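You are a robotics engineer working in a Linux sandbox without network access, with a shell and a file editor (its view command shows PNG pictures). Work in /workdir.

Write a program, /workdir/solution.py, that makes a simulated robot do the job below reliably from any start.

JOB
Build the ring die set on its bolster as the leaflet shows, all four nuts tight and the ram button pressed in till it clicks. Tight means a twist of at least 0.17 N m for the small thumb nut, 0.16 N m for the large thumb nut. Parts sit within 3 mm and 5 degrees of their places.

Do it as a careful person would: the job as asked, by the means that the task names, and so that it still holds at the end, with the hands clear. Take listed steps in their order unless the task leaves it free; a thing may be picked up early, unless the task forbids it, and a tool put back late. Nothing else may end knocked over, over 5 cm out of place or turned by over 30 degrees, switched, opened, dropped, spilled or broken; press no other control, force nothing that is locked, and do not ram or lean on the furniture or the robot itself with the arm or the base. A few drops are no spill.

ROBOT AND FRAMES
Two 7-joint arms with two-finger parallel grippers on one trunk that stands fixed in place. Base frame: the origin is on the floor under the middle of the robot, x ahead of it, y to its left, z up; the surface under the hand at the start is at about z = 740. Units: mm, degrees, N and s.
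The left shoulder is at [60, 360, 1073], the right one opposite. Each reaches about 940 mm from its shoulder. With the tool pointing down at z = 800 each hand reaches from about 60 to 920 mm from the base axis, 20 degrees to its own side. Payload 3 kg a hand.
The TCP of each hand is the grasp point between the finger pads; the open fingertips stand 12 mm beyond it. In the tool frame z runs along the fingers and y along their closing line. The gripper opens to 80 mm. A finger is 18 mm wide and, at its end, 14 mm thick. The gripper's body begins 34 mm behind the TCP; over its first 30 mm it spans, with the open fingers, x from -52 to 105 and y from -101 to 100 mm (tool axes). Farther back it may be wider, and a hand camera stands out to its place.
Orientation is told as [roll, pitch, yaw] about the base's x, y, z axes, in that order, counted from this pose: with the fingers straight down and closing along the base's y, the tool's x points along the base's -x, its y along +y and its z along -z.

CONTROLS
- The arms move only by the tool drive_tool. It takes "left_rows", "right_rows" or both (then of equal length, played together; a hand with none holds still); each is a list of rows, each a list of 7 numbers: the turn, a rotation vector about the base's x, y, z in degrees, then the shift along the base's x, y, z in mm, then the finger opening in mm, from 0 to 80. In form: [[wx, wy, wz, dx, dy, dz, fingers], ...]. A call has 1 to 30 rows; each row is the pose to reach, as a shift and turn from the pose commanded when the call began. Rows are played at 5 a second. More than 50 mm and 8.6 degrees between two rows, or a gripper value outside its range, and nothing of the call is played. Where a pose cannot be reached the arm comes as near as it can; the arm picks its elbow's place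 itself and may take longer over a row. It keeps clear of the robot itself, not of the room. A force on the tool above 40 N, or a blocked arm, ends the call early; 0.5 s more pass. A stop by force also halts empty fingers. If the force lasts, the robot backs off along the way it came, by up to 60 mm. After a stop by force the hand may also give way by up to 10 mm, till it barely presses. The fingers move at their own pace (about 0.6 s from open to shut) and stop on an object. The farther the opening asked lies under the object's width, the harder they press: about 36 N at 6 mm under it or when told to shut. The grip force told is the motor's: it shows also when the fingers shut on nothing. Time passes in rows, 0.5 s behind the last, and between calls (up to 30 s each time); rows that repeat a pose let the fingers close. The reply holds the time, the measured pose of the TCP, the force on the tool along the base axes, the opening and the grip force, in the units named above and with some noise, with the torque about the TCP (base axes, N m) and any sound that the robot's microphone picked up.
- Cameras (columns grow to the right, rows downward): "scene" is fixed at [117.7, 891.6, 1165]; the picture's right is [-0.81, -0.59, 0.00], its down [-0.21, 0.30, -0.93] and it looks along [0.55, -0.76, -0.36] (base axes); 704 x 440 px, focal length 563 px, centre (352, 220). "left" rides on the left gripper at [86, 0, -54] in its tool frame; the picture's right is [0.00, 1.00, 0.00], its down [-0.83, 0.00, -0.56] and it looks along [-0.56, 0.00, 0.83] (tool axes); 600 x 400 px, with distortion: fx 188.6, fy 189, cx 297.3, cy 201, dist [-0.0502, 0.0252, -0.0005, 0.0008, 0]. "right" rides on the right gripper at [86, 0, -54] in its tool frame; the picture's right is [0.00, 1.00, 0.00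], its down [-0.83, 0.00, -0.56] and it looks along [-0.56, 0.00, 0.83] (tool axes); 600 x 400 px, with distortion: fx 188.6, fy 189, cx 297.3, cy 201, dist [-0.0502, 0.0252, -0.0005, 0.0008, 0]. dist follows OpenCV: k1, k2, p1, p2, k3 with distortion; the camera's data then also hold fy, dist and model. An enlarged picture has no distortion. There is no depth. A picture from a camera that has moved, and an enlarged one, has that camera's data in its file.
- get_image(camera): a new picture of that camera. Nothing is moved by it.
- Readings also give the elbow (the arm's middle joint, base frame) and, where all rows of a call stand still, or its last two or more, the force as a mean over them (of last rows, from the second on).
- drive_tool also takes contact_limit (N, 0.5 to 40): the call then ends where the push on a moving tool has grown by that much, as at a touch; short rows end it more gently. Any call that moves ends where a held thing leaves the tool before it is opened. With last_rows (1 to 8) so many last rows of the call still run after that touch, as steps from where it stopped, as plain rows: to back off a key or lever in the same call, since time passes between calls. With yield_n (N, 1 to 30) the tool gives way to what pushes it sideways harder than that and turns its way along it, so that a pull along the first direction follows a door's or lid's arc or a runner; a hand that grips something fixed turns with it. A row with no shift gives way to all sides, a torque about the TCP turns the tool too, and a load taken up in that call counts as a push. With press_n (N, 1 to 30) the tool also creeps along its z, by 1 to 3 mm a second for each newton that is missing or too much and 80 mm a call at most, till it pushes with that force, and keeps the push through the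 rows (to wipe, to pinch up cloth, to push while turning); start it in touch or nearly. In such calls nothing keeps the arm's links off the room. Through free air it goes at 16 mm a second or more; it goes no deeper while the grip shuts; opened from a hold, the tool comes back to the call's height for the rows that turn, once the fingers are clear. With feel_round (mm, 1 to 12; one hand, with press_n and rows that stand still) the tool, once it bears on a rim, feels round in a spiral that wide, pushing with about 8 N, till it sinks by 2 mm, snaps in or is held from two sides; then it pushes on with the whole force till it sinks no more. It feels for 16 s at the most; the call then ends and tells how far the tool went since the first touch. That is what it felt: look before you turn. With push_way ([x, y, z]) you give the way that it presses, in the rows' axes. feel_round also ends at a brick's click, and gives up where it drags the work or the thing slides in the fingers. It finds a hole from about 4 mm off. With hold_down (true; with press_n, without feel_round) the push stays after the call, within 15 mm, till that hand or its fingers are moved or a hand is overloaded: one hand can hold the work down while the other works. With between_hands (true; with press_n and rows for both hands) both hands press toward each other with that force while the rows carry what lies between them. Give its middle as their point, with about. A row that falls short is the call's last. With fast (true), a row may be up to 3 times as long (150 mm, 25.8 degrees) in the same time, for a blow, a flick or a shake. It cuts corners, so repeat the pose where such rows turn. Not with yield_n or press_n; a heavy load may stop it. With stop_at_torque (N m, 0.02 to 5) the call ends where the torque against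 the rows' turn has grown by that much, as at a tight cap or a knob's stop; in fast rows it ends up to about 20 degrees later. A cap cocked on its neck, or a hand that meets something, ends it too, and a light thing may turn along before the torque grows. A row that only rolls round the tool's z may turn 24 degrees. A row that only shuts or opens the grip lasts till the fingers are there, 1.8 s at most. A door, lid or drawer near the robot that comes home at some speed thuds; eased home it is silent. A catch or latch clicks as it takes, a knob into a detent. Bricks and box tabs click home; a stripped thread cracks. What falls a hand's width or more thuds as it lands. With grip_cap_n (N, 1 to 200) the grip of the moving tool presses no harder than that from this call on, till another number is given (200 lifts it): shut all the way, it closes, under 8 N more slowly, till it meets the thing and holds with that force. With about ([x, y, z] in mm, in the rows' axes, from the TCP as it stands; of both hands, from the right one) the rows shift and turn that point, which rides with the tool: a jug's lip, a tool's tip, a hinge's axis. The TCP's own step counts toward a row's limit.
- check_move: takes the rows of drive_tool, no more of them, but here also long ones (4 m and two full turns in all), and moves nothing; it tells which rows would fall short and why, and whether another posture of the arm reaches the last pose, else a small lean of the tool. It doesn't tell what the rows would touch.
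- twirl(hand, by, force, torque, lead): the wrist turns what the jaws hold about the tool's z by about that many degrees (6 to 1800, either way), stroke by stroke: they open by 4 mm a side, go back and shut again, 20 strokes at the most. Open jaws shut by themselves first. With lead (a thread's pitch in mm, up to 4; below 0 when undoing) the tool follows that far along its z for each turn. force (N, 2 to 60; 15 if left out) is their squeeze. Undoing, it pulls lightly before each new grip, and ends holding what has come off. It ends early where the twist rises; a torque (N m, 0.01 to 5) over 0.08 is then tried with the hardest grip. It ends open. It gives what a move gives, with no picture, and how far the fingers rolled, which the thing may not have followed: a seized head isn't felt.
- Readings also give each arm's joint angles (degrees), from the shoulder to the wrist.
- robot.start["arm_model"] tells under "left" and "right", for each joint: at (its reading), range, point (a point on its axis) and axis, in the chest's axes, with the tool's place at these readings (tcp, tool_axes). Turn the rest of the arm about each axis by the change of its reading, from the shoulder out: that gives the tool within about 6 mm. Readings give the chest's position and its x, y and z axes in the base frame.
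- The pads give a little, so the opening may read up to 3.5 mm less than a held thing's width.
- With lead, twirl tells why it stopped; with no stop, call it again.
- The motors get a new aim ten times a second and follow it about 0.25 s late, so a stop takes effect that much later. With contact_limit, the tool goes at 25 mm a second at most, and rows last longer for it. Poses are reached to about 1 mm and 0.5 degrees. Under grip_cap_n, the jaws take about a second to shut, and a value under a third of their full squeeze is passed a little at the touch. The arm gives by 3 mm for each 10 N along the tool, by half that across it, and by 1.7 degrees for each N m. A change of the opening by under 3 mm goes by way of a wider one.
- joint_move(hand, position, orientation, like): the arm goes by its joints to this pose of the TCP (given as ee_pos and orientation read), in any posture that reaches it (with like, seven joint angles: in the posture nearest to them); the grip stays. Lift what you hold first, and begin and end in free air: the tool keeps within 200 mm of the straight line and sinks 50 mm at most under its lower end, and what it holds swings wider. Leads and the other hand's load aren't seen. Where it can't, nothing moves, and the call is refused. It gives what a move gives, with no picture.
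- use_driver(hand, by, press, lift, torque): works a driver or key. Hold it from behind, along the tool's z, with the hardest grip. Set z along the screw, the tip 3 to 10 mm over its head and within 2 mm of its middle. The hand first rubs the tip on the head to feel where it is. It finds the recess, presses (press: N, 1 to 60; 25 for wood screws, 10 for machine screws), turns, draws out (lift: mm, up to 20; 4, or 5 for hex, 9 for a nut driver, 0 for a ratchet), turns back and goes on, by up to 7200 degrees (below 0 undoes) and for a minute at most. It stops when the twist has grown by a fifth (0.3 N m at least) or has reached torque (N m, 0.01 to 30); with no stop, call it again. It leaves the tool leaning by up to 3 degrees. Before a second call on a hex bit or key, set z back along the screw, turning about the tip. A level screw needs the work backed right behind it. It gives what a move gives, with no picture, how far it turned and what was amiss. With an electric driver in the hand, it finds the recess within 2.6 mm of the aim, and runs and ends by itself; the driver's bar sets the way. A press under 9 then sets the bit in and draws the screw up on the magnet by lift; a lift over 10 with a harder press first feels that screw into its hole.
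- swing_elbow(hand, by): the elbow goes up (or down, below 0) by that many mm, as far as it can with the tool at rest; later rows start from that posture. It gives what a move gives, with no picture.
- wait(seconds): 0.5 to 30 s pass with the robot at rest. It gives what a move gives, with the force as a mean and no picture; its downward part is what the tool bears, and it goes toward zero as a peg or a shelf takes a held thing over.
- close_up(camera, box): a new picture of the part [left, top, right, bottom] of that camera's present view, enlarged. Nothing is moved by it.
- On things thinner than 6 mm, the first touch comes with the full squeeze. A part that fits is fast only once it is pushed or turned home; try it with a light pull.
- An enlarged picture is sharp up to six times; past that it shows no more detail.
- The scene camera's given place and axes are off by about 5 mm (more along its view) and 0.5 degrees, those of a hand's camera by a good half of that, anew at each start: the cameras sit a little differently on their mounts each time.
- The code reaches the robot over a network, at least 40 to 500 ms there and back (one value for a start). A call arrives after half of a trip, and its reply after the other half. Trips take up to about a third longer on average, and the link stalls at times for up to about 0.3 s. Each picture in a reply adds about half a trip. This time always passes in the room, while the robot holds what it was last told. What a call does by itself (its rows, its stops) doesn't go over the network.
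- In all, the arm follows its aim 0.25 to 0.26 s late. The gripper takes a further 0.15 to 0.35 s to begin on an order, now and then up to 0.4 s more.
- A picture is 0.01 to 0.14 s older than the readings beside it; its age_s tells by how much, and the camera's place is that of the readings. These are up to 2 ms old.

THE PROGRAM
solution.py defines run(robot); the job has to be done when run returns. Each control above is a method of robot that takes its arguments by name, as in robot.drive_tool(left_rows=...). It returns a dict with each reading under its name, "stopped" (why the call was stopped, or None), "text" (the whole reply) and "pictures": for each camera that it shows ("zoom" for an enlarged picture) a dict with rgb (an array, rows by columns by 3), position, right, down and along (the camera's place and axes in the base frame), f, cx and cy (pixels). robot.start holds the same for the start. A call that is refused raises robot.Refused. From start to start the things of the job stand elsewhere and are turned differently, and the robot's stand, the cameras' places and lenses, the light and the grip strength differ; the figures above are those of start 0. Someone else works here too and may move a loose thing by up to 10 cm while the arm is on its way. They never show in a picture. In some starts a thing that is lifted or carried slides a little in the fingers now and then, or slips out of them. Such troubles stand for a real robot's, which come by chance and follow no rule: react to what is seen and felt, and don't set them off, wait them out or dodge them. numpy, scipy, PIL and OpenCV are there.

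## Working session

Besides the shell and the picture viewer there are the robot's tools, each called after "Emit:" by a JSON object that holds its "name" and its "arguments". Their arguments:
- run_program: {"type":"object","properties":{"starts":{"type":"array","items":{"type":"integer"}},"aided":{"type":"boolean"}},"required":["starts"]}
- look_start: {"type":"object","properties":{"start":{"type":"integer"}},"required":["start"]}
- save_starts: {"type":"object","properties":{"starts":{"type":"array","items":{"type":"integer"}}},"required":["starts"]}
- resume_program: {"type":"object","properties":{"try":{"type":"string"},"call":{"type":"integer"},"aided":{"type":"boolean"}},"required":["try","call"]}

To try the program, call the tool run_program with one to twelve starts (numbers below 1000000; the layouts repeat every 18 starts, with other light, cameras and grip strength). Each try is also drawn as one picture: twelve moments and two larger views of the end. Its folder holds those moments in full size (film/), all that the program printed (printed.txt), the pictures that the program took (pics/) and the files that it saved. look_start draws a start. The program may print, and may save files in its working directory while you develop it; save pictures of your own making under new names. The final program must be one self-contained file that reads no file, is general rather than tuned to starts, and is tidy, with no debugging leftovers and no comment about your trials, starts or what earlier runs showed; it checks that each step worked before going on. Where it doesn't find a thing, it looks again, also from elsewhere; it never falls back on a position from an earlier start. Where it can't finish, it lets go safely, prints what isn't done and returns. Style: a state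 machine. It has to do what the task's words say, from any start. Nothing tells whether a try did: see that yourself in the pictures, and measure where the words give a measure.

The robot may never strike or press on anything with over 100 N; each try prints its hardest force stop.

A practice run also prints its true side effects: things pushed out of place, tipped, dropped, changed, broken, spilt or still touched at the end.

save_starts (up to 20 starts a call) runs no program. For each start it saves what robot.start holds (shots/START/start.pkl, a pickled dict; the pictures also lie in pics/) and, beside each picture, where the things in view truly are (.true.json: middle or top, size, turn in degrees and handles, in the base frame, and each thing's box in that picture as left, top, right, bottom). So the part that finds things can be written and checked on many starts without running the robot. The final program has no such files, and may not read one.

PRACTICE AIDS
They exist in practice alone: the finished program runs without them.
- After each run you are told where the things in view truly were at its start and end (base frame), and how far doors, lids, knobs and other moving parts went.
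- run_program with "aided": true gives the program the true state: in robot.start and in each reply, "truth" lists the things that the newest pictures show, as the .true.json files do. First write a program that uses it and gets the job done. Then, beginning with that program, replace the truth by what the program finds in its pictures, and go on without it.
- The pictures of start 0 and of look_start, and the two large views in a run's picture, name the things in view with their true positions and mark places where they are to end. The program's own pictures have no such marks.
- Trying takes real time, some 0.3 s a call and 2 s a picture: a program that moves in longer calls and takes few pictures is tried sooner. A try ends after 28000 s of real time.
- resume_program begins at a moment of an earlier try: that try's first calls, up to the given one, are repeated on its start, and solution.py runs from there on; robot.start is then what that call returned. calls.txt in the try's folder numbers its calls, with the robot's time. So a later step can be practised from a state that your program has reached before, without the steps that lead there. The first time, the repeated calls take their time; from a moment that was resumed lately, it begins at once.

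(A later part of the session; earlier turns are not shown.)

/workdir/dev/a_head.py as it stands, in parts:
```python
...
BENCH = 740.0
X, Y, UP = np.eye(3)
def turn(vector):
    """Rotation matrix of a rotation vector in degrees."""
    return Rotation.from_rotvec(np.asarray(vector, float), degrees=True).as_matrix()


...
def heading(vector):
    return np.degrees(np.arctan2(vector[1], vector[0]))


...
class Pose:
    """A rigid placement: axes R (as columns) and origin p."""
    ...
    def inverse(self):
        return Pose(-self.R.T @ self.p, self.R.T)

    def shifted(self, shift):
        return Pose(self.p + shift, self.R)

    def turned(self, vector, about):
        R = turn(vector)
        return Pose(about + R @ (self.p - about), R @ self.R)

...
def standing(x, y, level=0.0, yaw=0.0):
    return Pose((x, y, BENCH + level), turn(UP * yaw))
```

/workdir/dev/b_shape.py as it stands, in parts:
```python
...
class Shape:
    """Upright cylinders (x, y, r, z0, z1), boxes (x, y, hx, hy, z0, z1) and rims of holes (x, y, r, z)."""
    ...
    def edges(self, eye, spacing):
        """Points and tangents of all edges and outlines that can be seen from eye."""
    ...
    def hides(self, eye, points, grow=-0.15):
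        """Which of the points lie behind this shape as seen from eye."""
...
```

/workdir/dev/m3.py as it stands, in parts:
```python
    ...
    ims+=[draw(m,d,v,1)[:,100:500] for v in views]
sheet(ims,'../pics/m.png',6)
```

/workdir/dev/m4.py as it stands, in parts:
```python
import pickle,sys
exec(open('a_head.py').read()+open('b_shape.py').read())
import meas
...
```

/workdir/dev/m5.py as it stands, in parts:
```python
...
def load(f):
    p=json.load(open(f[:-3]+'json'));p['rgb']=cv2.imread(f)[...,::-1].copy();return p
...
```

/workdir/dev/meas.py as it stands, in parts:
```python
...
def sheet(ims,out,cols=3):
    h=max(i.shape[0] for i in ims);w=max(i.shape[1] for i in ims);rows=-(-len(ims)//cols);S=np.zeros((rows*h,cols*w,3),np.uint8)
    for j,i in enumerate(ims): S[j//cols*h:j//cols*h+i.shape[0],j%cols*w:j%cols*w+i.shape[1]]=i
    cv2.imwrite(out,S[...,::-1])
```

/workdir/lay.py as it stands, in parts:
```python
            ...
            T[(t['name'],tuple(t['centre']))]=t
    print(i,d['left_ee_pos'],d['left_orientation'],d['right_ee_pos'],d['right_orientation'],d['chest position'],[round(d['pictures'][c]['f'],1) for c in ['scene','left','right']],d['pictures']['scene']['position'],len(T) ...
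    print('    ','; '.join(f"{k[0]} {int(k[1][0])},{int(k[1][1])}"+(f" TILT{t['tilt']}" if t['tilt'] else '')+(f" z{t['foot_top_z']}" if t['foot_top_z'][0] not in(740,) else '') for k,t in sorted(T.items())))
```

Emit:
{"name": "run_program", "arguments": {"starts": [0]}}

```text
start 0: the program ran to its end; ended at 70 s after 60 calls; force stops 0; side effects: none; picture: runs/009_start0/film.png
truly, at the start (base frame, mm): core rod middle [774.0, 157.0, 779.0], turned 131.0 degrees; pressure pad middle [585.0, -55.0, 745.0], turned -176.0 degrees; lower punch middle [550.0, 169.0, 765.0], turned 115.0 degrees; clamp strap middle [449.0, 154.0, 744.0], turned -10.0 degrees; die spring middle [724.0, -150.0, 761.0], turned 67.0 degrees; guide bush middle [642.0, -312.0, 748.0], turned -84.0 degrees; stop collar middle [797.0, 100.0, 757.0], turned -147.0 degrees; die spring middle [746.0, 5.0, 761.0], turned 35.0 degrees; guide bush middle [634.0, 0.0, 748.0], turned 70.0 degrees; stop collar middle [609.0, -209.0, 757.0], turned 107.0 degrees; die plate middle [663.0, 322.0, 746.0], turned 65.0 degrees; ring die middle [685.0, -74.0, 752.0], turned 17.0 degrees; top plate middle [540.0, 490.0, 745.0], turned -5.0 degrees; upper punch middle [787.0, -53.0, 764.0], turned -87.0 degrees; ram button middle [737.0, -255.0, 771.0], turned 169.0 degrees; small thumb nut middle [504.0, -71.0, 748.0], turned 63.0 degrees
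truly, at the end (base frame, mm): core rod middle [774.0, 157.0, 779.0], turned 131.0 degrees; pressure pad middle [585.0, -55.0, 745.0], turned -176.0 degrees; lower punch middle [550.0, 169.0, 765.0], turned 115.0 degrees; clamp strap middle [449.0, 154.0, 744.0], turned -10.0 degrees; die spring middle [724.0, -150.0, 761.0], turned 67.0 degrees; guide bush middle [642.0, -312.0, 748.0], turned -84.0 degrees; stop collar middle [797.0, 100.0, 757.0], turned -147.0 degrees; die spring middle [746.0, 5.0, 761.0], turned 35.0 degrees; guide bush middle [634.0, 0.0, 748.0], turned 70.0 degrees; stop collar middle [609.0, -209.0, 757.0], turned 107.0 degrees; die plate middle [663.0, 322.0, 746.0], turned 65.0 degrees; ring die middle [685.0, -74.0, 752.0], turned 17.0 degrees; top plate middle [540.0, 490.0, 745.0], turned -5.0 degrees; upper punch middle [787.0, -53.0, 764.0], turned -87.0 degrees; ram button middle [737.0, -255.0, 771.0], turned 169.0 degrees; small thumb nut middle [504.0, -71.0, 748.0], turned 63.0 degrees
.9] [0.0, 0.2, -0.1] None
left 1.2 [ 0  0 -5] [ 0.4  0.7 -0.6] [0.0, 0.2, -0.1] None
left 1.7 [  0   0 -12] [ 1.7  0.4 -0.4] [0.0, 0.2, -0.1] None
left 1.8 [  0   0 -12] [ 1.   0.  -0.2] [0.0, 0.2, -0.1] None
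up
left 0.8 [ 0  0 40] [-0.8  0.9 -3.6] [0.0, 0.2, -0.1] None
left 1.0 [ 0.8 -0.9  3.6] [0.6 0.2 1.7] [0.0, 0.2, -0.1] None
left 0.9 [-0.6 -0.2 -1.7] [0.7 0.2 0.5] [0.0, 0.2, -0.1] None
slow side
left 1.8 [30  0  0] [ 1.8 -1.2  0.6] [0.0, 0.3, -0.1] None
left 1.0 [-1.8  1.2 -0.6] [0.1 0.  0.9] [0.0, 0.2, -0.1] None
left 1.0 [-0.1  0.  -0.9] [0.  0.  0.1] [0.0, 0.2, -0.1] None
left 1.1 [ 0  0 -5] [-0.4 -0.3 -0.1] [0.0, 0.2, -0.1] None
left 1.2 [ 0  0 -5] [-1.  -0.1 -0.2] [0.0, 0.2, -0.1] None
left 1.2 [ 0  0 -5] [-1.4  0.7  0.2] [0.0, 0.2, -0.1] None
zero
right 1.5 [0 0 0] [0.3 0.3 0.4] [0.1, 0.0, 0.2] None
right 0.8 [0 0 0] [0.3 0.2 0.2] [0.1, 0.0, 0.2] None
long
right 1.1 [  0   0 -80] [0.2 0.5 0.3] [0.1, 0.1, 0.2] None
right 0.8 [0 0 0] [ 0.2  0.3 -0.1] [0.1, 0.0, 0.2] None
right 1.0 [-0.2 -0.3  0.1] [-0.3 -0.1  0. ] [0.1, 0.0, 0.2] None
right 1.0 [0.3 0.1 0. ] [ 0.3  0.6 -0.2] [0.1, 0.1, 0.2] None
right 0.9 [-0.3 -0.6  0.2] [ 0.2 -0.7  0.9] [0.1, 0.0, 0.2] None
small steps
right 1.0 [0.3 0.  0. ] [-0.2 -0.7  0.9] [0.1, 0.0, 0.2] None
right 1.0 [0.3 0.  0. ] [ 0.3 -0.1  0. ] [0.1, 0.0, 0.2] None
right 1.0 [-0.5  0.   0. ] [ 0.2 -0.7  0.1] [0.1, 0.0, 0.2] None
right 0.9 [0.  0.5 0. ] [-0.7 -0.4  0. ] [0.1, 0.0, 0.2] None
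right 1.0 [ 0 -1  0] [-0.7 -0.7  0. ] [0.1, 0.0, 0.2] None
right 1.0 [1 0 0] [-0.2 -1.1  0.1] [0.1, 0.1, 0.2] None
right 1.0 [ 0.2  1.1 -0.1] [-0.5  0.6 -0.1] [0.1, 0.1, 0.2] None
descents
right 1.1 [ 0  0 -5] [-0.2  0.8 -0.5] [0.1, 0.0, 0.2] None
right 1.2 [ 0  0 -5] [ 0.3  0.1 -0.7] [0.1, 0.0, 0.2] None
right 1.2 [ 0  0 -5] [-0.4 -0.2  0.3] [0.1, 0.0, 0.2] None
right 1.8 [  0   0 -12] [-0.6  0.6  0.5] [0.1, 0.1, 0.2] None
right 1.7 [  0   0 -12] [ 0.1  0.2 -0.2] [0.1, 0.0, 0.2] None
up
right 0.8 [ 0  0 40] [0.5 0.5 2.1] [0.1, 0.0, 0.2] None
right 1.0 [-0.5 -0.5 -2.1] [-0.8 -0.3 -0.6] [0.1, 0.0, 0.2] None
right 1.0 [0.8 0.3 0.6] [ 0.2  0.  -0.4] [0.1, 0.1, 0.2] None
slow side
right 1.7 [30  0  0] [-0.7  0.8 -1.4] [0.1, 0.1, 0.2] None
right 1.0 [ 0.7 -0.8  1.4] [-0.4  0.  -0.4] [0.1, 0.0, 0.2] None
right 1.0 [0.4 0.  0.4] [ 0.2 -0.8  0.5] [0.1, 0.0, 0.2] None
right 1.2 [ 0  0 -5] [ 0.4 -0.8  0.6] [0.1, 0.1, 0.2] None
right 1.1 [ 0  0 -5] [ 0.9 -1.8 -0.4] [0.1, 0.1, 0.2] None
right 1.2 [ 0  0 -5] [ 1.7 -0.9  0.8] [0.1, 0.1, 0.2] None
```

```bash
cd /workdir; cat $(ls -d runs/* | tail -1)/printed.txt | head -45
```

```text
zero
left 0.8 [0 0 0] [ 0.1  0.2 -0.3] [0.0, 0.2, -0.1] None
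left 0.8 [0 0 0] [ 0.1  0.2 -0.3] [0.0, 0.2, -0.1] None
long
left 1.1 [  0   0 -80] [-0.1 -1.   0.3] [0.0, 0.2, -0.1] None
left 0.8 [0 0 0] [-0.2 -1.2  0.6] [0.0, 0.2, -0.1] None
left 1.0 [ 0.2  1.2 -0.6] [ 0.5  0.3 -0.1] [0.0, 0.2, -0.1] None
left 1.0 [-0.5 -0.3  0.1] [0.5 0.2 0. ] [0.0, 0.2, -0.1] None
left 0.9 [-0.5 -0.2  0. ] [-0.3 -0.3 -0.1] [0.0, 0.2, -0.1] None
small steps
left 1.0 [0.3 0.  0. ] [-0.5  1.   0.1] [0.0, 0.2, -0.1] None
left 1.0 [0.3 0.  0. ] [0.  0.  0.2] [0.0, 0.2, -0.1] None
left 1.0 [-0.5  0.   0. ] [-0.5 -0.5  0.1] [0.0, 0.2, -0.1] None
left 0.9 [0.  0.5 0. ] [-0.2  0.4 -0.1] [0.0, 0.2, -0.1] None
left 1.0 [ 0 -1  0] [-0.9  0.9  0.1] [0.0, 0.2, -0.1] None
left 1.0 [1 0 0] [-1.4  0.1 -0.1] [0.0, 0.2, -0.1] None
left 1.0 [ 1.4 -0.1  0.1] [-0.1  0.   0.1] [0.0, 0.2, -0.1] None
descents
left 1.2 [ 0  0 -5] [ 0.2  0.6 -1. ] [0.0, 0.2, -0.1] None
left 1.2 [ 0  0 -5] [ 0.4  0.7 -0.9] [0.0, 0.2, -0.1] None
left 1.2 [ 0  0 -5] [ 0.4  0.7 -0.6] [0.0, 0.2, -0.1] None
left 1.7 [  0   0 -12] [ 1.7  0.4 -0.4] [0.0, 0.2, -0.1] None
left 1.8 [  0   0 -12] [ 1.   0.  -0.2] [0.0, 0.2, -0.1] None
up
left 0.8 [ 0  0 40] [-0.8  0.9 -3.6] [0.0, 0.2, -0.1] None
left 1.0 [ 0.8 -0.9  3.6] [0.6 0.2 1.7] [0.0, 0.2, -0.1] None
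left 0.9 [-0.6 -0.2 -1.7] [0.7 0.2 0.5] [0.0, 0.2, -0.1] None
slow side
left 1.8 [30  0  0] [ 1.8 -1.2  0.6] [0.0, 0.3, -0.1] None
left 1.0 [-1.8  1.2 -0.6] [0.1 0.  0.9] [0.0, 0.2, -0.1] None
left 1.0 [-0.1  0.  -0.9] [0.  0.  0.1] [0.0, 0.2, -0.1] None
left 1.1 [ 0  0 -5] [-0.4 -0.3 -0.1] [0.0, 0.2, -0.1] None
left 1.2 [ 0  0 -5] [-1.  -0.1 -0.2] [0.0, 0.2, -0.1] None
left 1.2 [ 0  0 -5] [-1.4  0.7  0.2] [0.0, 0.2, -0.1] None
zero
right 1.5 [0 0 0] [0.3 0.3 0.4] [0.1, 0.0, 0.2] None
right 0.8 [0 0 0] [0.3 0.2 0.2] [0.1, 0.0, 0.2] None
long
right 1.1 [  0   0 -80] [0.2 0.5 0.3] [0.1, 0.1, 0.2] None
right 0.8 [0 0 0] [ 0.2  0.3 -0.1] [0.1, 0.0, 0.2] None
right 1.0 [-0.2 -0.3  0.1] [-0.3 -0.1  0. ] [0.1, 0.0, 0.2] None
right 1.0 [0.3 0.1 0. ] [ 0.3  0.6 -0.2] [0.1, 0.1, 0.2] None
right 0.9 [-0.3 -0.6  0.2] [ 0.2 -0.7  0.9] [0.1, 0.0, 0.2] None
small steps
right 1.0 [0.3 0.  0. ] [-0.2 -0.7  0.9] [0.1, 0.0, 0.2] None
```

```bash
cd /workdir; cat > solution.py <<'E'
import numpy as np
def run(robot):
    hand='left';P=np.array([600,250,960.])
    r=robot.joint_move(hand=hand,position=list(P),orientation=[0,0,0])
    def series(name,rows,n,**k):
        nonlocal r
        E=[];O=[]
        for i in range(n):
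            s=1 if i%2 else -1
            p=np.array(r[hand+'_ee_pos']);R=(np.array(rows,float)*s)
            r=robot.drive_tool(**{hand+'_rows':[[*map(float,x),80] for x in R]},**k)
            E.append(np.array(r[hand+'_ee_pos'])-p-R[-1,3:]);O.append(r[hand+'_orientation'])
        E=np.array(E);print(name,'step sd',E.std(0).round(2),'lag1',np.round([np.corrcoef(E[1:,i],E[:-1,i])[0,1] for i in range(3)],2),'walk sd',E.cumsum(0).std(0).round(2),np.std(O,0).round(2));print(E.T.round(1))
    series('tiny',[[0,0,0,0,0,.02]]*2,14)
    series('0.2',[[0,0,0,0,0,.2]]*2,14)
    series('3mm',[[0,0,0,0,0,3]]*2,14)
    series('20mm',[[0,0,0,0,0,5*j] for j in(1,2,3,4,4)],14)
    series('back',[[0,0,0,0,0,5*j] for j in(1,2,1,0,0)],10)
    series('rot',[[0,0,10*j,0,0,0] for j in(1,2,3,3)],12)
    series('limit',[[0,0,0,0,0,2*j] for j in(1,2,3,3)],12,contact_limit=5)
    series('yield',[[0,0,0,0,0,2*j] for j in(1,2,3,3)],12,yield_n=3)
E
```

```text
(no output)
```

Emit:
{"name": "run_program", "arguments": {"starts": [1]}}

```text
start 1: the program ran to its end; ended at 147 s after 103 calls; force stops 0; side effects: none; picture: runs/010_start1/film.png
truly, at the start (base frame, mm): core rod middle [465.0, -46.0, 779.0], turned 11.0 degrees; pressure pad middle [487.0, 7.0, 745.0], turned -92.0 degrees; lower punch middle [486.0, 94.0, 765.0], turned 149.0 degrees; clamp strap middle [676.0, 238.0, 744.0], turned -125.0 degrees; die spring middle [555.0, -170.0, 761.0], turned -16.0 degrees; guide bush middle [788.0, -168.0, 748.0], turned 67.0 degrees; stop collar middle [732.0, 36.0, 757.0], turned 44.0 degrees; die spring middle [678.0, -53.0, 761.0], turned 95.0 degrees; guide bush middle [405.0, -155.0, 748.0], turned 66.0 degrees; stop collar middle [425.0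, 89.0, 757.0], turned -8.0 degrees; die plate middle [506.0, 235.0, 746.0], turned -16.0 degrees; ring die middle [684.0, -167.0, 752.0], turned 50.0 degrees; top plate middle [464.0, 492.0, 745.0], turned -73.0 degrees; upper punch middle [667.0, -103.0, 764.0], turned -2.0 degrees; ram button middle [622.0, -275.0, 771.0], turned -166.0 degrees; small thumb nut middle [779.0, -274.0, 748.0], turned -147.0 degrees
truly, at the end (base frame, mm): core rod middle [465.0, -46.0, 779.0], turned 11.0 degrees; pressure pad middle [487.0, 7.0, 745.0], turned -92.0 degrees; lower punch middle [486.0, 94.0, 765.0], turned 149.0 degrees; clamp strap middle [676.0, 238.0, 744.0], turned -125.0 degrees; die spring middle [555.0, -170.0, 761.0], turned -16.0 degrees; guide bush middle [788.0, -168.0, 748.0], turned 67.0 degrees; stop collar middle [732.0, 36.0, 757.0], turned 44.0 degrees; die spring middle [678.0, -53.0, 761.0], turned 95.0 degrees; guide bush middle [405.0, -155.0, 748.0], turned 66.0 degrees; stop collar middle [425.0, 89.0, 757.0], turned -8.0 degrees; die plate middle [506.0, 235.0, 746.0], turned -16.0 degrees; ring die middle [684.0, -167.0, 752.0], turned 50.0 degrees; top plate middle [464.0, 492.0, 745.0], turned -73.0 degrees; upper punch middle [667.0, -103.0, 764.0], turned -2.0 degrees; ram button middle [622.0, -275.0, 771.0], turned -166.0 degrees; small thumb nut middle [779.0, -274.0, 748.0], turned -147.0 degrees
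  c /= stddev[None, :]
tiny step sd [0.08 0.03 0.09] lag1 [  nan   nan -0.47] walk sd [0.   0.   0.01] [0. 0. 0.]
[[-0.3  0.   0.   0.   0.   0.   0.   0.   0.   0.   0.   0.   0.   0. ]
 [ 0.1  0.   0.   0.   0.   0.   0.   0.   0.   0.   0.   0.   0.   0. ]
 [ 0.3 -0.   0.  -0.   0.  -0.   0.  -0.   0.  -0.   0.  -0.   0.  -0. ]]
0.2 step sd [0.34 0.43 0.46] lag1 [-0.13 -0.01 -0.51] walk sd [0.55 0.44 0.35] [0. 0. 0.]
[[ 0.   0.1  0.1  0.   0.   0.   0.1  0.  -0.2  0.   0.   1.   0.   0.9]
 [ 0.   0.   0.   0.   0.   0.   1.2 -0.1 -1.   0.   0.  -0.2  0.  -0.4]
 [ 0.2 -1.5  0.3 -0.2  0.2 -0.2  0.2 -0.2  0.3 -0.2  0.2 -0.2  0.3 -0.4]]
3mm step sd [0.48 0.68 0.47] lag1 [ 0.13 -0.3   0.19] walk sd [0.59 0.53 0.57] [0.   0.05 0.03]
[[-1.1  0.   0.  -0.6 -0.2 -0.1 -0.7  0.   0.7  0.3 -0.5 -0.6  0.1  0.5]
 [ 0.3  0.   0.2  0.3 -0.3 -1.   0.3 -0.1  1.2  0.1 -1.4  1.3  0.1 -0.1]
 [ 0.  -0.4  0.1  1.   0.6  0.2 -0.2 -0.9  0.1 -0.1 -0.6  0.5  0.   0.1]]
20mm step sd [0.55 0.65 0.61] lag1 [-0.27 -0.58 -0.09] walk sd [0.49 0.48 0.52] [0.   0.05 0.03]
[[-0.9  0.5  0.6  0.5 -1.   1.   0.2 -0.2 -0.3 -0.6  0.2  0.1  0.2  0.1]
 [ 0.1 -0.4 -0.5  1.2 -0.7 -0.1 -0.1  0.2 -0.3 -1.   1.  -0.3  0.8 -0.9]
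 [-0.6  1.   0.7 -0.5 -0.4 -1.2  0.7  0.5 -0.1  0.7 -0.4  0.  -0.3  0. ]]
back step sd [0.58 1.01 0.56] lag1 [-0.61 -0.59 -0.29] walk sd [0.36 0.6  0.43] [0.   0.05 0.  ]
[[-0.4 -0.7  0.9 -0.3  0.   0.6 -0.8  0.5 -0.3  0.7]
 [ 1.5  0.1 -1.5  0.2  0.   0.6 -0.7  1.3 -1.4  1.1]
 [-0.1  0.6 -0.2 -0.6  0.4  0.6  0.2 -0.4  0.4 -1.2]]
rot step sd [0.64 0.75 0.62] lag1 [-0.45 -0.37 -0.46] walk sd [0.51 0.54 0.5 ] [ 0.04  0.06 15.08]
[[ 0.5 -0.7  1.1 -0.5 -0.3 -0.7 -0.1 -0.1  1.3 -0.5  0.1 -0.4]
 [-0.9  0.1 -0.1  0.  -0.3  1.2 -1.   0.   1.1  0.   0.2 -1.5]
 [ 0.7  0.2 -0.1  0.5 -0.9  0.   0.3 -0.1 -0.4 -0.1 -0.9  1.4]]
limit step sd [0.58 0.75 0.8 ] lag1 [-0.25 -0.36 -0.41] walk sd [0.55 0.52 0.77] [0. 0. 0.]
[[ 0.2 -0.5  0.1  0.1 -1.1  1.3  0.6  0.   0.1 -0.6  0.1  0.4]
 [ 1.  -0.9  0.1  0.9  0.1 -0.2 -1.2  0.2  0.8 -0.9  1.1  0.1]
 [ 0.3 -0.8 -0.3  0.7 -0.4  0.7 -0.3  1.8 -0.8 -0.8  1.1  0.2]]
yield step sd [0.41 0.16 0.6 ] lag1 [-0.74 -0.02 -0.46] walk sd [0.27 0.14 0.32] [0. 0. 0.]
[[-0.5  0.2 -0.1  0.2 -0.5  0.1  0.   0.2 -0.3  0.4 -0.4  1. ]
 [ 0.3 -0.1 -0.2  0.  -0.2  0.2  0.1  0.   0.1  0.1 -0.1 -0.2]
 [-1.1 -0.1  0.6 -0.3  0.1  0.  -0.7  1.3 -0.4 -0.3  0.3 -0.4]]
```

```bash
cd /workdir; cat $(ls -d runs/* | tail -1)/printed.txt | head -45
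```

```text
numpy/lib/_function_base_impl.py:3065: RuntimeWarning: invalid value encountered in divide
  c /= stddev[:, None]
numpy/lib/_function_base_impl.py:3066: RuntimeWarning: invalid value encountered in divide
  c /= stddev[None, :]
tiny step sd [0.08 0.03 0.09] lag1 [  nan   nan -0.47] walk sd [0.   0.   0.01] [0. 0. 0.]
[[-0.3  0.   0.   0.   0.   0.   0.   0.   0.   0.   0.   0.   0.   0. ]
 [ 0.1  0.   0.   0.   0.   0.   0.   0.   0.   0.   0.   0.   0.   0. ]
 [ 0.3 -0.   0.  -0.   0.  -0.   0.  -0.   0.  -0.   0.  -0.   0.  -0. ]]
0.2 step sd [0.34 0.43 0.46] lag1 [-0.13 -0.01 -0.51] walk sd [0.55 0.44 0.35] [0. 0. 0.]
[[ 0.   0.1  0.1  0.   0.   0.   0.1  0.  -0.2  0.   0.   1.   0.   0.9]
 [ 0.   0.   0.   0.   0.   0.   1.2 -0.1 -1.   0.   0.  -0.2  0.  -0.4]
 [ 0.2 -1.5  0.3 -0.2  0.2 -0.2  0.2 -0.2  0.3 -0.2  0.2 -0.2  0.3 -0.4]]
3mm step sd [0.48 0.68 0.47] lag1 [ 0.13 -0.3   0.19] walk sd [0.59 0.53 0.57] [0.   0.05 0.03]
[[-1.1  0.   0.  -0.6 -0.2 -0.1 -0.7  0.   0.7  0.3 -0.5 -0.6  0.1  0.5]
 [ 0.3  0.   0.2  0.3 -0.3 -1.   0.3 -0.1  1.2  0.1 -1.4  1.3  0.1 -0.1]
 [ 0.  -0.4  0.1  1.   0.6  0.2 -0.2 -0.9  0.1 -0.1 -0.6  0.5  0.   0.1]]
20mm step sd [0.55 0.65 0.61] lag1 [-0.27 -0.58 -0.09] walk sd [0.49 0.48 0.52] [0.   0.05 0.03]
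[[-0.9  0.5  0.6  0.5 -1.   1.   0.2 -0.2 -0.3 -0.6  0.2  0.1  0.2  0.1]
 [ 0.1 -0.4 -0.5  1.2 -0.7 -0.1 -0.1  0.2 -0.3 -1.   1.  -0.3  0.8 -0.9]
 [-0.6  1.   0.7 -0.5 -0.4 -1.2  0.7  0.5 -0.1  0.7 -0.4  0.  -0.3  0. ]]
back step sd [0.58 1.01 0.56] lag1 [-0.61 -0.59 -0.29] walk sd [0.36 0.6  0.43] [0.   0.05 0.  ]
[[-0.4 -0.7  0.9 -0.3  0.   0.6 -0.8  0.5 -0.3  0.7]
 [ 1.5  0.1 -1.5  0.2  0.   0.6 -0.7  1.3 -1.4  1.1]
 [-0.1  0.6 -0.2 -0.6  0.4  0.6  0.2 -0.4  0.4 -1.2]]
rot step sd [0.64 0.75 0.62] lag1 [-0.45 -0.37 -0.46] walk sd [0.51 0.54 0.5 ] [ 0.04  0.06 15.08]
[[ 0.5 -0.7  1.1 -0.5 -0.3 -0.7 -0.1 -0.1  1.3 -0.5  0.1 -0.4]
 [-0.9  0.1 -0.1  0.  -0.3  1.2 -1.   0.   1.1  0.   0.2 -1.5]
 [ 0.7  0.2 -0.1  0.5 -0.9  0.   0.3 -0.1 -0.4 -0.1 -0.9  1.4]]
limit step sd [0.58 0.75 0.8 ] lag1 [-0.25 -0.36 -0.41] walk sd [0.55 0.52 0.77] [0. 0. 0.]
[[ 0.2 -0.5  0.1  0.1 -1.1  1.3  0.6  0.   0.1 -0.6  0.1  0.4]
 [ 1.  -0.9  0.1  0.9  0.1 -0.2 -1.2  0.2  0.8 -0.9  1.1  0.1]
 [ 0.3 -0.8 -0.3  0.7 -0.4  0.7 -0.3  1.8 -0.8 -0.8  1.1  0.2]]
yield step sd [0.41 0.16 0.6 ] lag1 [-0.74 -0.02 -0.46] walk sd [0.27 0.14 0.32] [0. 0. 0.]
[[-0.5  0.2 -0.1  0.2 -0.5  0.1  0.   0.2 -0.3  0.4 -0.4  1. ]
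 [ 0.3 -0.1 -0.2  0.  -0.2  0.2  0.1  0.   0.1  0.1 -0.1 -0.2]
 [-1.1 -0.1  0.6 -0.3  0.1  0.  -0.7  1.3 -0.4 -0.3  0.3 -0.4]]
```

```bash
cd /workdir/dev; python3 - <<'E'
import pickle
exec(open('a_head.py').read())
M=[]
for i in range(18):
    d=pickle.load(open(f'../shots/{i}/start.pkl','rb'))
    for h in('left','right'):
        p=d['pictures'][h];T=Pose(d[h+'_ee_pos'],Rotation.from_euler('xyz',d[h+'_orientation'],degrees=True).as_matrix()@np.diag([-1,1,-1]))
        m=T.inverse()@Pose(p['position'],np.c_[p['right'],p['down'],p['along']]);M.append(np.r_[m.p,m.R[:,2],m.R[:,0],p['f'],p['fy'],p['cx'],p['cy'],p['dist']])
np.set_printoptions(suppress=True,linewidth=200);print(np.mean(M,0).round(4));print(np.std(M,0).round(4))
E
cat > c_vision.py <<'E'
# ---------------------------------------------------------------- seeing

class View:
    """An enlarged picture from a hand's camera."""

    def __init__(self, picture, arm):
        self.arm = arm
        self.rgb = picture["rgb"]
        self.focal = picture["f"]
        self.centre = np.array([picture["cx"], picture["cy"]]) - 0.5
        axes = np.c_[picture["right"], picture["down"], picture["along"]]
        self.reported = Pose(picture["position"], Rotation.from_matrix(axes).as_matrix())
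        smooth = cv2.GaussianBlur(self.rgb.astype(np.float32), (0, 0), 0.8)
        self.tones = 100 * np.log(smooth + 40)

    @property
    def camera(self):
        return self.arm.frame @ self.reported @ self.arm.mount_error

    @property
    def tool(self):
        return self.arm.frame @ self.reported @ CAMERA_MOUNT.inverse()

    def project(self, points):
        local = self.camera.inverse()(points)
        return local[..., :2] / np.maximum(local[..., 2:], 1.0) * self.focal + self.centre

    def inside(self, pixels, margin=3):
        return ((pixels > margin) & (pixels < np.array(self.rgb.shape[1::-1]) - 1 - margin)).all(-1)

    def sample(self, image, pixels):
        pixels = pixels.astype(np.float32)
        return cv2.remap(image, pixels[..., 0], pixels[..., 1], cv2.INTER_LINEAR,
                         borderMode=cv2.BORDER_REPLICATE)

    def plan(self, grid, level):
        """The picture laid out on a level plane, and the mask of what it covers."""
        camera = self.camera
        lens = np.array([[self.focal, 0, self.centre[0]], [0, self.focal, self.centre[1]], [0, 0, 1]])
        cell_to_ray = np.c_[X * grid.step, Y * grid.step, np.r_[grid.low, BENCH + level] - camera.p]
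        warp = dict(M=lens @ camera.R.T @ cell_to_ray, dsize=grid.size,
                    flags=cv2.INTER_LINEAR | cv2.WARP_INVERSE_MAP)
        blur = 0.45 * grid.step * self.focal / (camera.p[2] - BENCH - level)
        tones = cv2.GaussianBlur(self.tones, (0, 0), blur) if blur > 0.9 else self.tones
        covered = cv2.warpPerspective(np.ones(tones.shape[:2], np.uint8), **warp)
        return (cv2.warpPerspective(tones, borderMode=cv2.BORDER_REPLICATE, **warp),
                cv2.erode(covered, np.ones((5, 5), np.uint8)).astype(np.float32))


class Grid:
    """A rectangle of the bench, cut into square cells; keeps the edge maps made for it."""

    def __init__(self, views, low, high, step):
        self.views, self.low, self.step = views, np.array(low, float), step
        self.size = tuple(fft.next_fast_len(int(n)) for n in (np.array(high) - low) / step)
        self.spectra = {}

    def edge_spectrum(self, level):
        """Spectrum of the edges on a level plane: strength 0..1, phase twice their direction."""
        if level not in self.spectra:
            total, count = 0, 1e-3
            for view in self.views:
                tones, covered = view.plan(self, level)
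                gx, gy = (cv2.Sobel(tones, -1, *order, scale=1 / 8) for order in ((1, 0), (0, 1)))
                xx, yy, xy = (np.einsum("ijk,ijk->ij", a, b) for a, b in ((gx, gx), (gy, gy), (gx, gy)))
                total = total + covered * (xx - yy + 2j * xy) / (xx + yy + FAINT_EDGE ** 2)
                count = count + covered
            self.spectra[level] = fft.fft2((total / count).astype(np.complex64))
        return self.spectra[level]

    def match(self, outline, yaw):
        """For each cell, how well the edges agree with a level outline standing there."""
        points, tangents = (v @ turn(UP * yaw).T for v in outline)
        phase = (tangents[:, 1] - 1j * tangents[:, 0]) ** 2
        cells = np.round(points[:, :2] / self.step).astype(int) % self.size
        spectrum = 0
        for level in np.unique(points[:, 2]):
            here = points[:, 2] == level
            stamp = np.zeros(self.size[::-1], np.complex64)
            np.add.at(stamp, (cells[here, 1], cells[here, 0]), phase[here])
            spectrum = spectrum + self.edge_spectrum(level) * np.conj(fft.fft2(stamp))
        return fft.ifft2(spectrum).real / len(points)

    def best_places(self, shape, count, yaws=(0.0,)):
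        """The likeliest poses of a shape that stands on the bench."""
        points, tangents = shape.edges(np.array([0, 0, 1e5]), self.step / 2)
        on_top = ~shape.hides(np.array([0, 0, 1e5]), points + 0.5 * UP, grow=0.1)
        outline = points[on_top], tangents[on_top]
        best, best_yaw = np.full(self.size[::-1], -np.inf), np.zeros(self.size[::-1])
        for yaw in yaws:
            score = self.match(outline, yaw)
            best_yaw[score > best] = yaw
            best = np.maximum(best, score)
        rows, columns = np.nonzero(best == ndimage.maximum_filter(best, int(12 / self.step) | 1))
        order = np.argsort(-best[rows, columns])[:count]
        return [standing(*(self.low + self.step * np.array([c, r])), yaw=best_yaw[r, c])
                for r, c in zip(rows[order], columns[order])]


class EdgeMatch:
    """The edges of a posed shape, matched to those in one view within reach (mm)."""

    def __init__(self, view, shape, pose, reach, screens=()):
        camera = view.camera
        scale = view.focal / np.linalg.norm(pose.p - camera.p)
        points, tangents = shape.edges(pose.inverse()(camera.p), np.clip(2.5 / scale, 0.8, 3.0))
        points, tangents = pose(points), tangents @ pose.R.T
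        pixels = view.project(points)
        usable = view.inside(pixels)
        for screen, at in screens:
            back = at.inverse()
            usable &= ~screen.hides(back(camera.p), back(points), grow=0.6)
        self.share = usable.mean() if len(usable) else 0.0
        points, tangents, pixels = points[usable], tangents[usable], pixels[usable]
        self.count = len(points)
        self.offset, self.weight, self.support = np.zeros(0), np.zeros(0), 0.0
        self.by_pose = self.by_camera = np.zeros((0, 6))
        if not self.count:
            return
        along = view.project(points + 0.1 * tangents) - pixels
        normal = np.c_[-along[:, 1], along[:, 0]] / np.maximum(np.hypot(*along.T), 1e-9)[:, None]
        span = max(1.5, reach * scale)
        self.offset, strength = self.nearest_edges(view, pixels, normal, span)
        self.weight = strength / (1 + (self.offset / max(0.6, span / 3)) ** 2)
        self.support = float(np.mean(strength * (np.abs(self.offset) < max(1.0, 0.6 * scale))))
        local = camera.inverse()(points)
        slope = np.c_[normal, -(normal * local[:, :2]).sum(1) / local[:, 2]] * view.focal / local[:, 2:]
        in_base = slope @ camera.R.T
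        self.by_pose = np.c_[in_base, np.radians(np.cross(points - pose.p, in_base))]
        self.by_camera = -np.c_[slope, np.radians(np.cross(local, slope))]

    @staticmethod
    def nearest_edges(view, pixels, normal, span):
        """Offset (pixels, along the normal) and strength (0..1) of the best edge near each pixel."""
        steps = np.arange(-np.ceil(span) - 1, np.ceil(span) + 1.1, 0.5)
        line = pixels[:, None] + normal[:, None] * steps[:, None]
        side = np.c_[normal[:, 1], -normal[:, 0]][:, None]
        left, middle, right = (view.sample(view.tones, line + k * side) for k in (-1, 0, 1))
        profile = (left + middle + right) / 3
        across = np.linalg.norm(profile[:, 2:] - profile[:, :-2], axis=2)
        lengthwise = np.linalg.norm(right - left, axis=2)[:, 2:-2] / 2
        before, here, after = across[:, :-2], across[:, 1:-1], across[:, 2:]
        steps = steps[2:-2]
        strength = ((here >= before) & (here > after)) * here ** 2 / (
            here ** 2 + FAINT_EDGE ** 2 + 4 * lengthwise ** 2)
        pick = np.arange(len(pixels)), np.argmax(strength * here ** 0.25 * np.exp(-(steps / span) ** 2), 1)
        bend = np.minimum(before[pick] - 2 * here[pick] + after[pick], -1e-6)
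        return steps[pick[1]] + np.clip(0.25 * (before[pick] - after[pick]) / bend, -0.5, 0.5), strength[pick]


def solve_weighted(slopes, offsets, weights, moved, spread):
    """One least-squares step that also pulls what has moved so far back, by its expected spread."""
    pull = 1 / np.asarray(spread, float) ** 2
    weighted = slopes * weights[:, None]
    return np.linalg.solve(weighted.T @ slopes + np.diag(pull), weighted.T @ offsets - pull * moved)


def fit(views, shape, pose, spread, screens=(), reaches=(3, 2, 1.5, 1, 0.7, 0.7)):
    """Fits a shape to the views.  Spread: how freely it may shift and turn along the base's axes.

    Returns its pose and the share of its edges that the views bear out.
    """
    moved, support = np.zeros(6), 0.0
    for reach in reaches:
        matches = [m for m in (EdgeMatch(v, shape, pose, reach, screens) for v in views) if m.share > 0.3]
        if not matches:
            return pose, 0.0
        support = np.average([m.support for m in matches], weights=[m.share for m in matches])
        step = solve_weighted(np.vstack([m.by_pose for m in matches]), np.hstack([m.offset for m in matches]),
                              np.hstack([m.weight for m in matches]), moved, np.maximum(spread, 1e-4))
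        moved += step
        pose = pose.turned(step[3:], pose.p).shifted(step[:3])
    return pose, support


E
cat > t_bol.py <<'E'
import pickle,time
exec(open('a_head.py').read()+open('b_shape.py').read()+open('c_vision.py').read())
FAINT_EDGE=4.0
CAMERA_MOUNT=Pose()
class A: frame=Pose();mount_error=Pose()
cyl=[];box=[(0,0,68,85,0,20)]
for s in(1,-1):
    cyl+=[(0,s*58,8,20,121),(0,s*58,3.85,121,141.5),(s*46,0,8.8,20,38),(s*46,0,2.8,38,61)];box.append((0,s*96,12,11,0,8))
B=Shape(cyl,box,[(0,0,11.6,20)])
def undist(p):
    K=np.array([[p['f'],0,p['cx']-.5],[0,p['fy'],p['cy']-.5],[0,0,1]]);K2=K.copy();K2[1,1]=K2[0,0]
    q=dict(p);q['rgb']=cv2.undistort(p['rgb'],K,np.array(p['dist'],float),None,K2)[:250];return q
out=[];ims=[]
for i in range(18):
    d=pickle.load(open(f'../shots/{i}/start.pkl','rb'));t=time.time()
    views=[View(undist(d['pictures'][h]),A) for h in('left','right')]
    g=Grid(views,(330,-450),(950,550),3)
    c=g.best_places(Shape(boxes=box[:1]),4,np.arange(-90,90,3.))
    r=sorted([fit(views,B,p,[9,9,0,0,0,9],reaches=(8,6,4,3,2)) for p in c],key=lambda a:-a[1])
    p=r[0][0];print(i,p.p.round(),round(heading(p.R[:,0]),1),[round(s,2) for _,s in r],round(time.time()-t,1));out.append(p)
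    # plan view in the bolster's frame from the scene camera
    v=View(d['pictures']['scene'],A)
    xs,ys=np.meshgrid(np.arange(450,-330,-2.),np.arange(650,-700,-2.),indexing='ij')
    im=v.sample(v.rgb,v.project(p(np.stack([xs,ys,0*xs],-1)))).copy()
    for x in(150,200,250): cv2.line(im,(0,(450-x)//2),(700,(450-x)//2),(0,255,255),1)
    for y in(-200,0,200): cv2.line(im,((650-y)//2,0),((650-y)//2,150),(0,255,255),1)
    cv2.putText(im,str(i),(5,25),0,1,(255,255,255),2);ims.append(im)
pickle.dump([(p.p,p.R) for p in out],open('bol.pkl','wb'))
from meas import sheet;sheet(ims[:12],'../pics/m.png',3)
E
python3 t_bol.py
```

```text
[ 86.2889  -0.0348 -53.9722  -0.5625  -0.0004   0.8268  -0.0005   1.       0.0002 188.6    189.     297.3    201.      -0.0502   0.0252  -0.0005   0.0008   0.    ]
[0.5446 0.5442 0.4712 0.0008 0.0007 0.0006 0.0011 0.     0.0008 0.     0.     0.     0.     0.     0.     0.     0.     0.    ]
0 [663. 139. 740.] -0.1 [np.float64(0.5), np.float64(0.2), np.float64(0.18), np.float64(0.13)] 1.1
1 [614.  83. 740.] -0.5 [np.float64(0.43), np.float64(0.27), np.float64(0.19), np.float64(0.12)] 0.8
2 [612.  87. 740.] -0.2 [np.float64(0.56), np.float64(0.16), np.float64(0.13), np.float64(0.13)] 0.6
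3 [614.  87. 740.] 0.1 [np.float64(0.39), np.float64(0.27), np.float64(0.25), np.float64(0.18)] 0.6
4 [616.  37. 740.] -0.0 [np.float64(0.6), np.float64(0.17), np.float64(0.16), np.float64(0.13)] 0.6
5 [612. -12. 740.] -0.2 [np.float64(0.53), np.float64(0.17), np.float64(0.16), np.float64(0.11)] 0.6
6 [613.  84. 740.] 0.1 [np.float64(0.47), np.float64(0.37), np.float64(0.37), np.float64(0.18)] 0.5
7 [667.  33. 740.] -0.1 [np.float64(0.54), np.float64(0.29), np.float64(0.24), np.float64(0.24)] 0.6
8 [ 616. -116.  740.] -0.4 [np.float64(0.53), np.float64(0.19), np.float64(0.16), np.float64(0.15)] 0.7
9 [614.  83. 740.] -0.8 [np.float64(0.34), np.float64(0.13), np.float64(0.11), np.float64(0.1)] 0.6
10 [613. 189. 740.] -0.1 [np.float64(0.56), np.float64(0.24), np.float64(0.15), np.float64(0.11)] 0.6
11 [614.  81. 740.] 0.5 [np.float64(0.29), np.float64(0.18), np.float64(0.17), np.float64(0.14)] 0.6
12 [618. 182. 740.] -0.0 [np.float64(0.41), np.float64(0.17), np.float64(0.13), np.float64(0.11)] 0.7
13 [710. 137. 740.] -0.0 [np.float64(0.3), np.float64(0.27), np.float64(0.25), np.float64(0.21)] 0.7
14 [667. 133. 740.] -0.3 [np.float64(0.63), np.float64(0.22), np.float64(0.18), np.float64(0.18)] 0.6
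15 [617.  34. 740.] 0.1 [np.float64(0.42), np.float64(0.29), np.float64(0.22), np.float64(0.18)] 0.6
16 [662.  85. 740.] -0.4 [np.float64(0.36), np.float64(0.14), np.float64(0.14), np.float64(0.13)] 0.6
17 [668.  32. 740.] -0.2 [np.float64(0.52), np.float64(0.21), np.float64(0.18), np.float64(0.11)] 0.8
```

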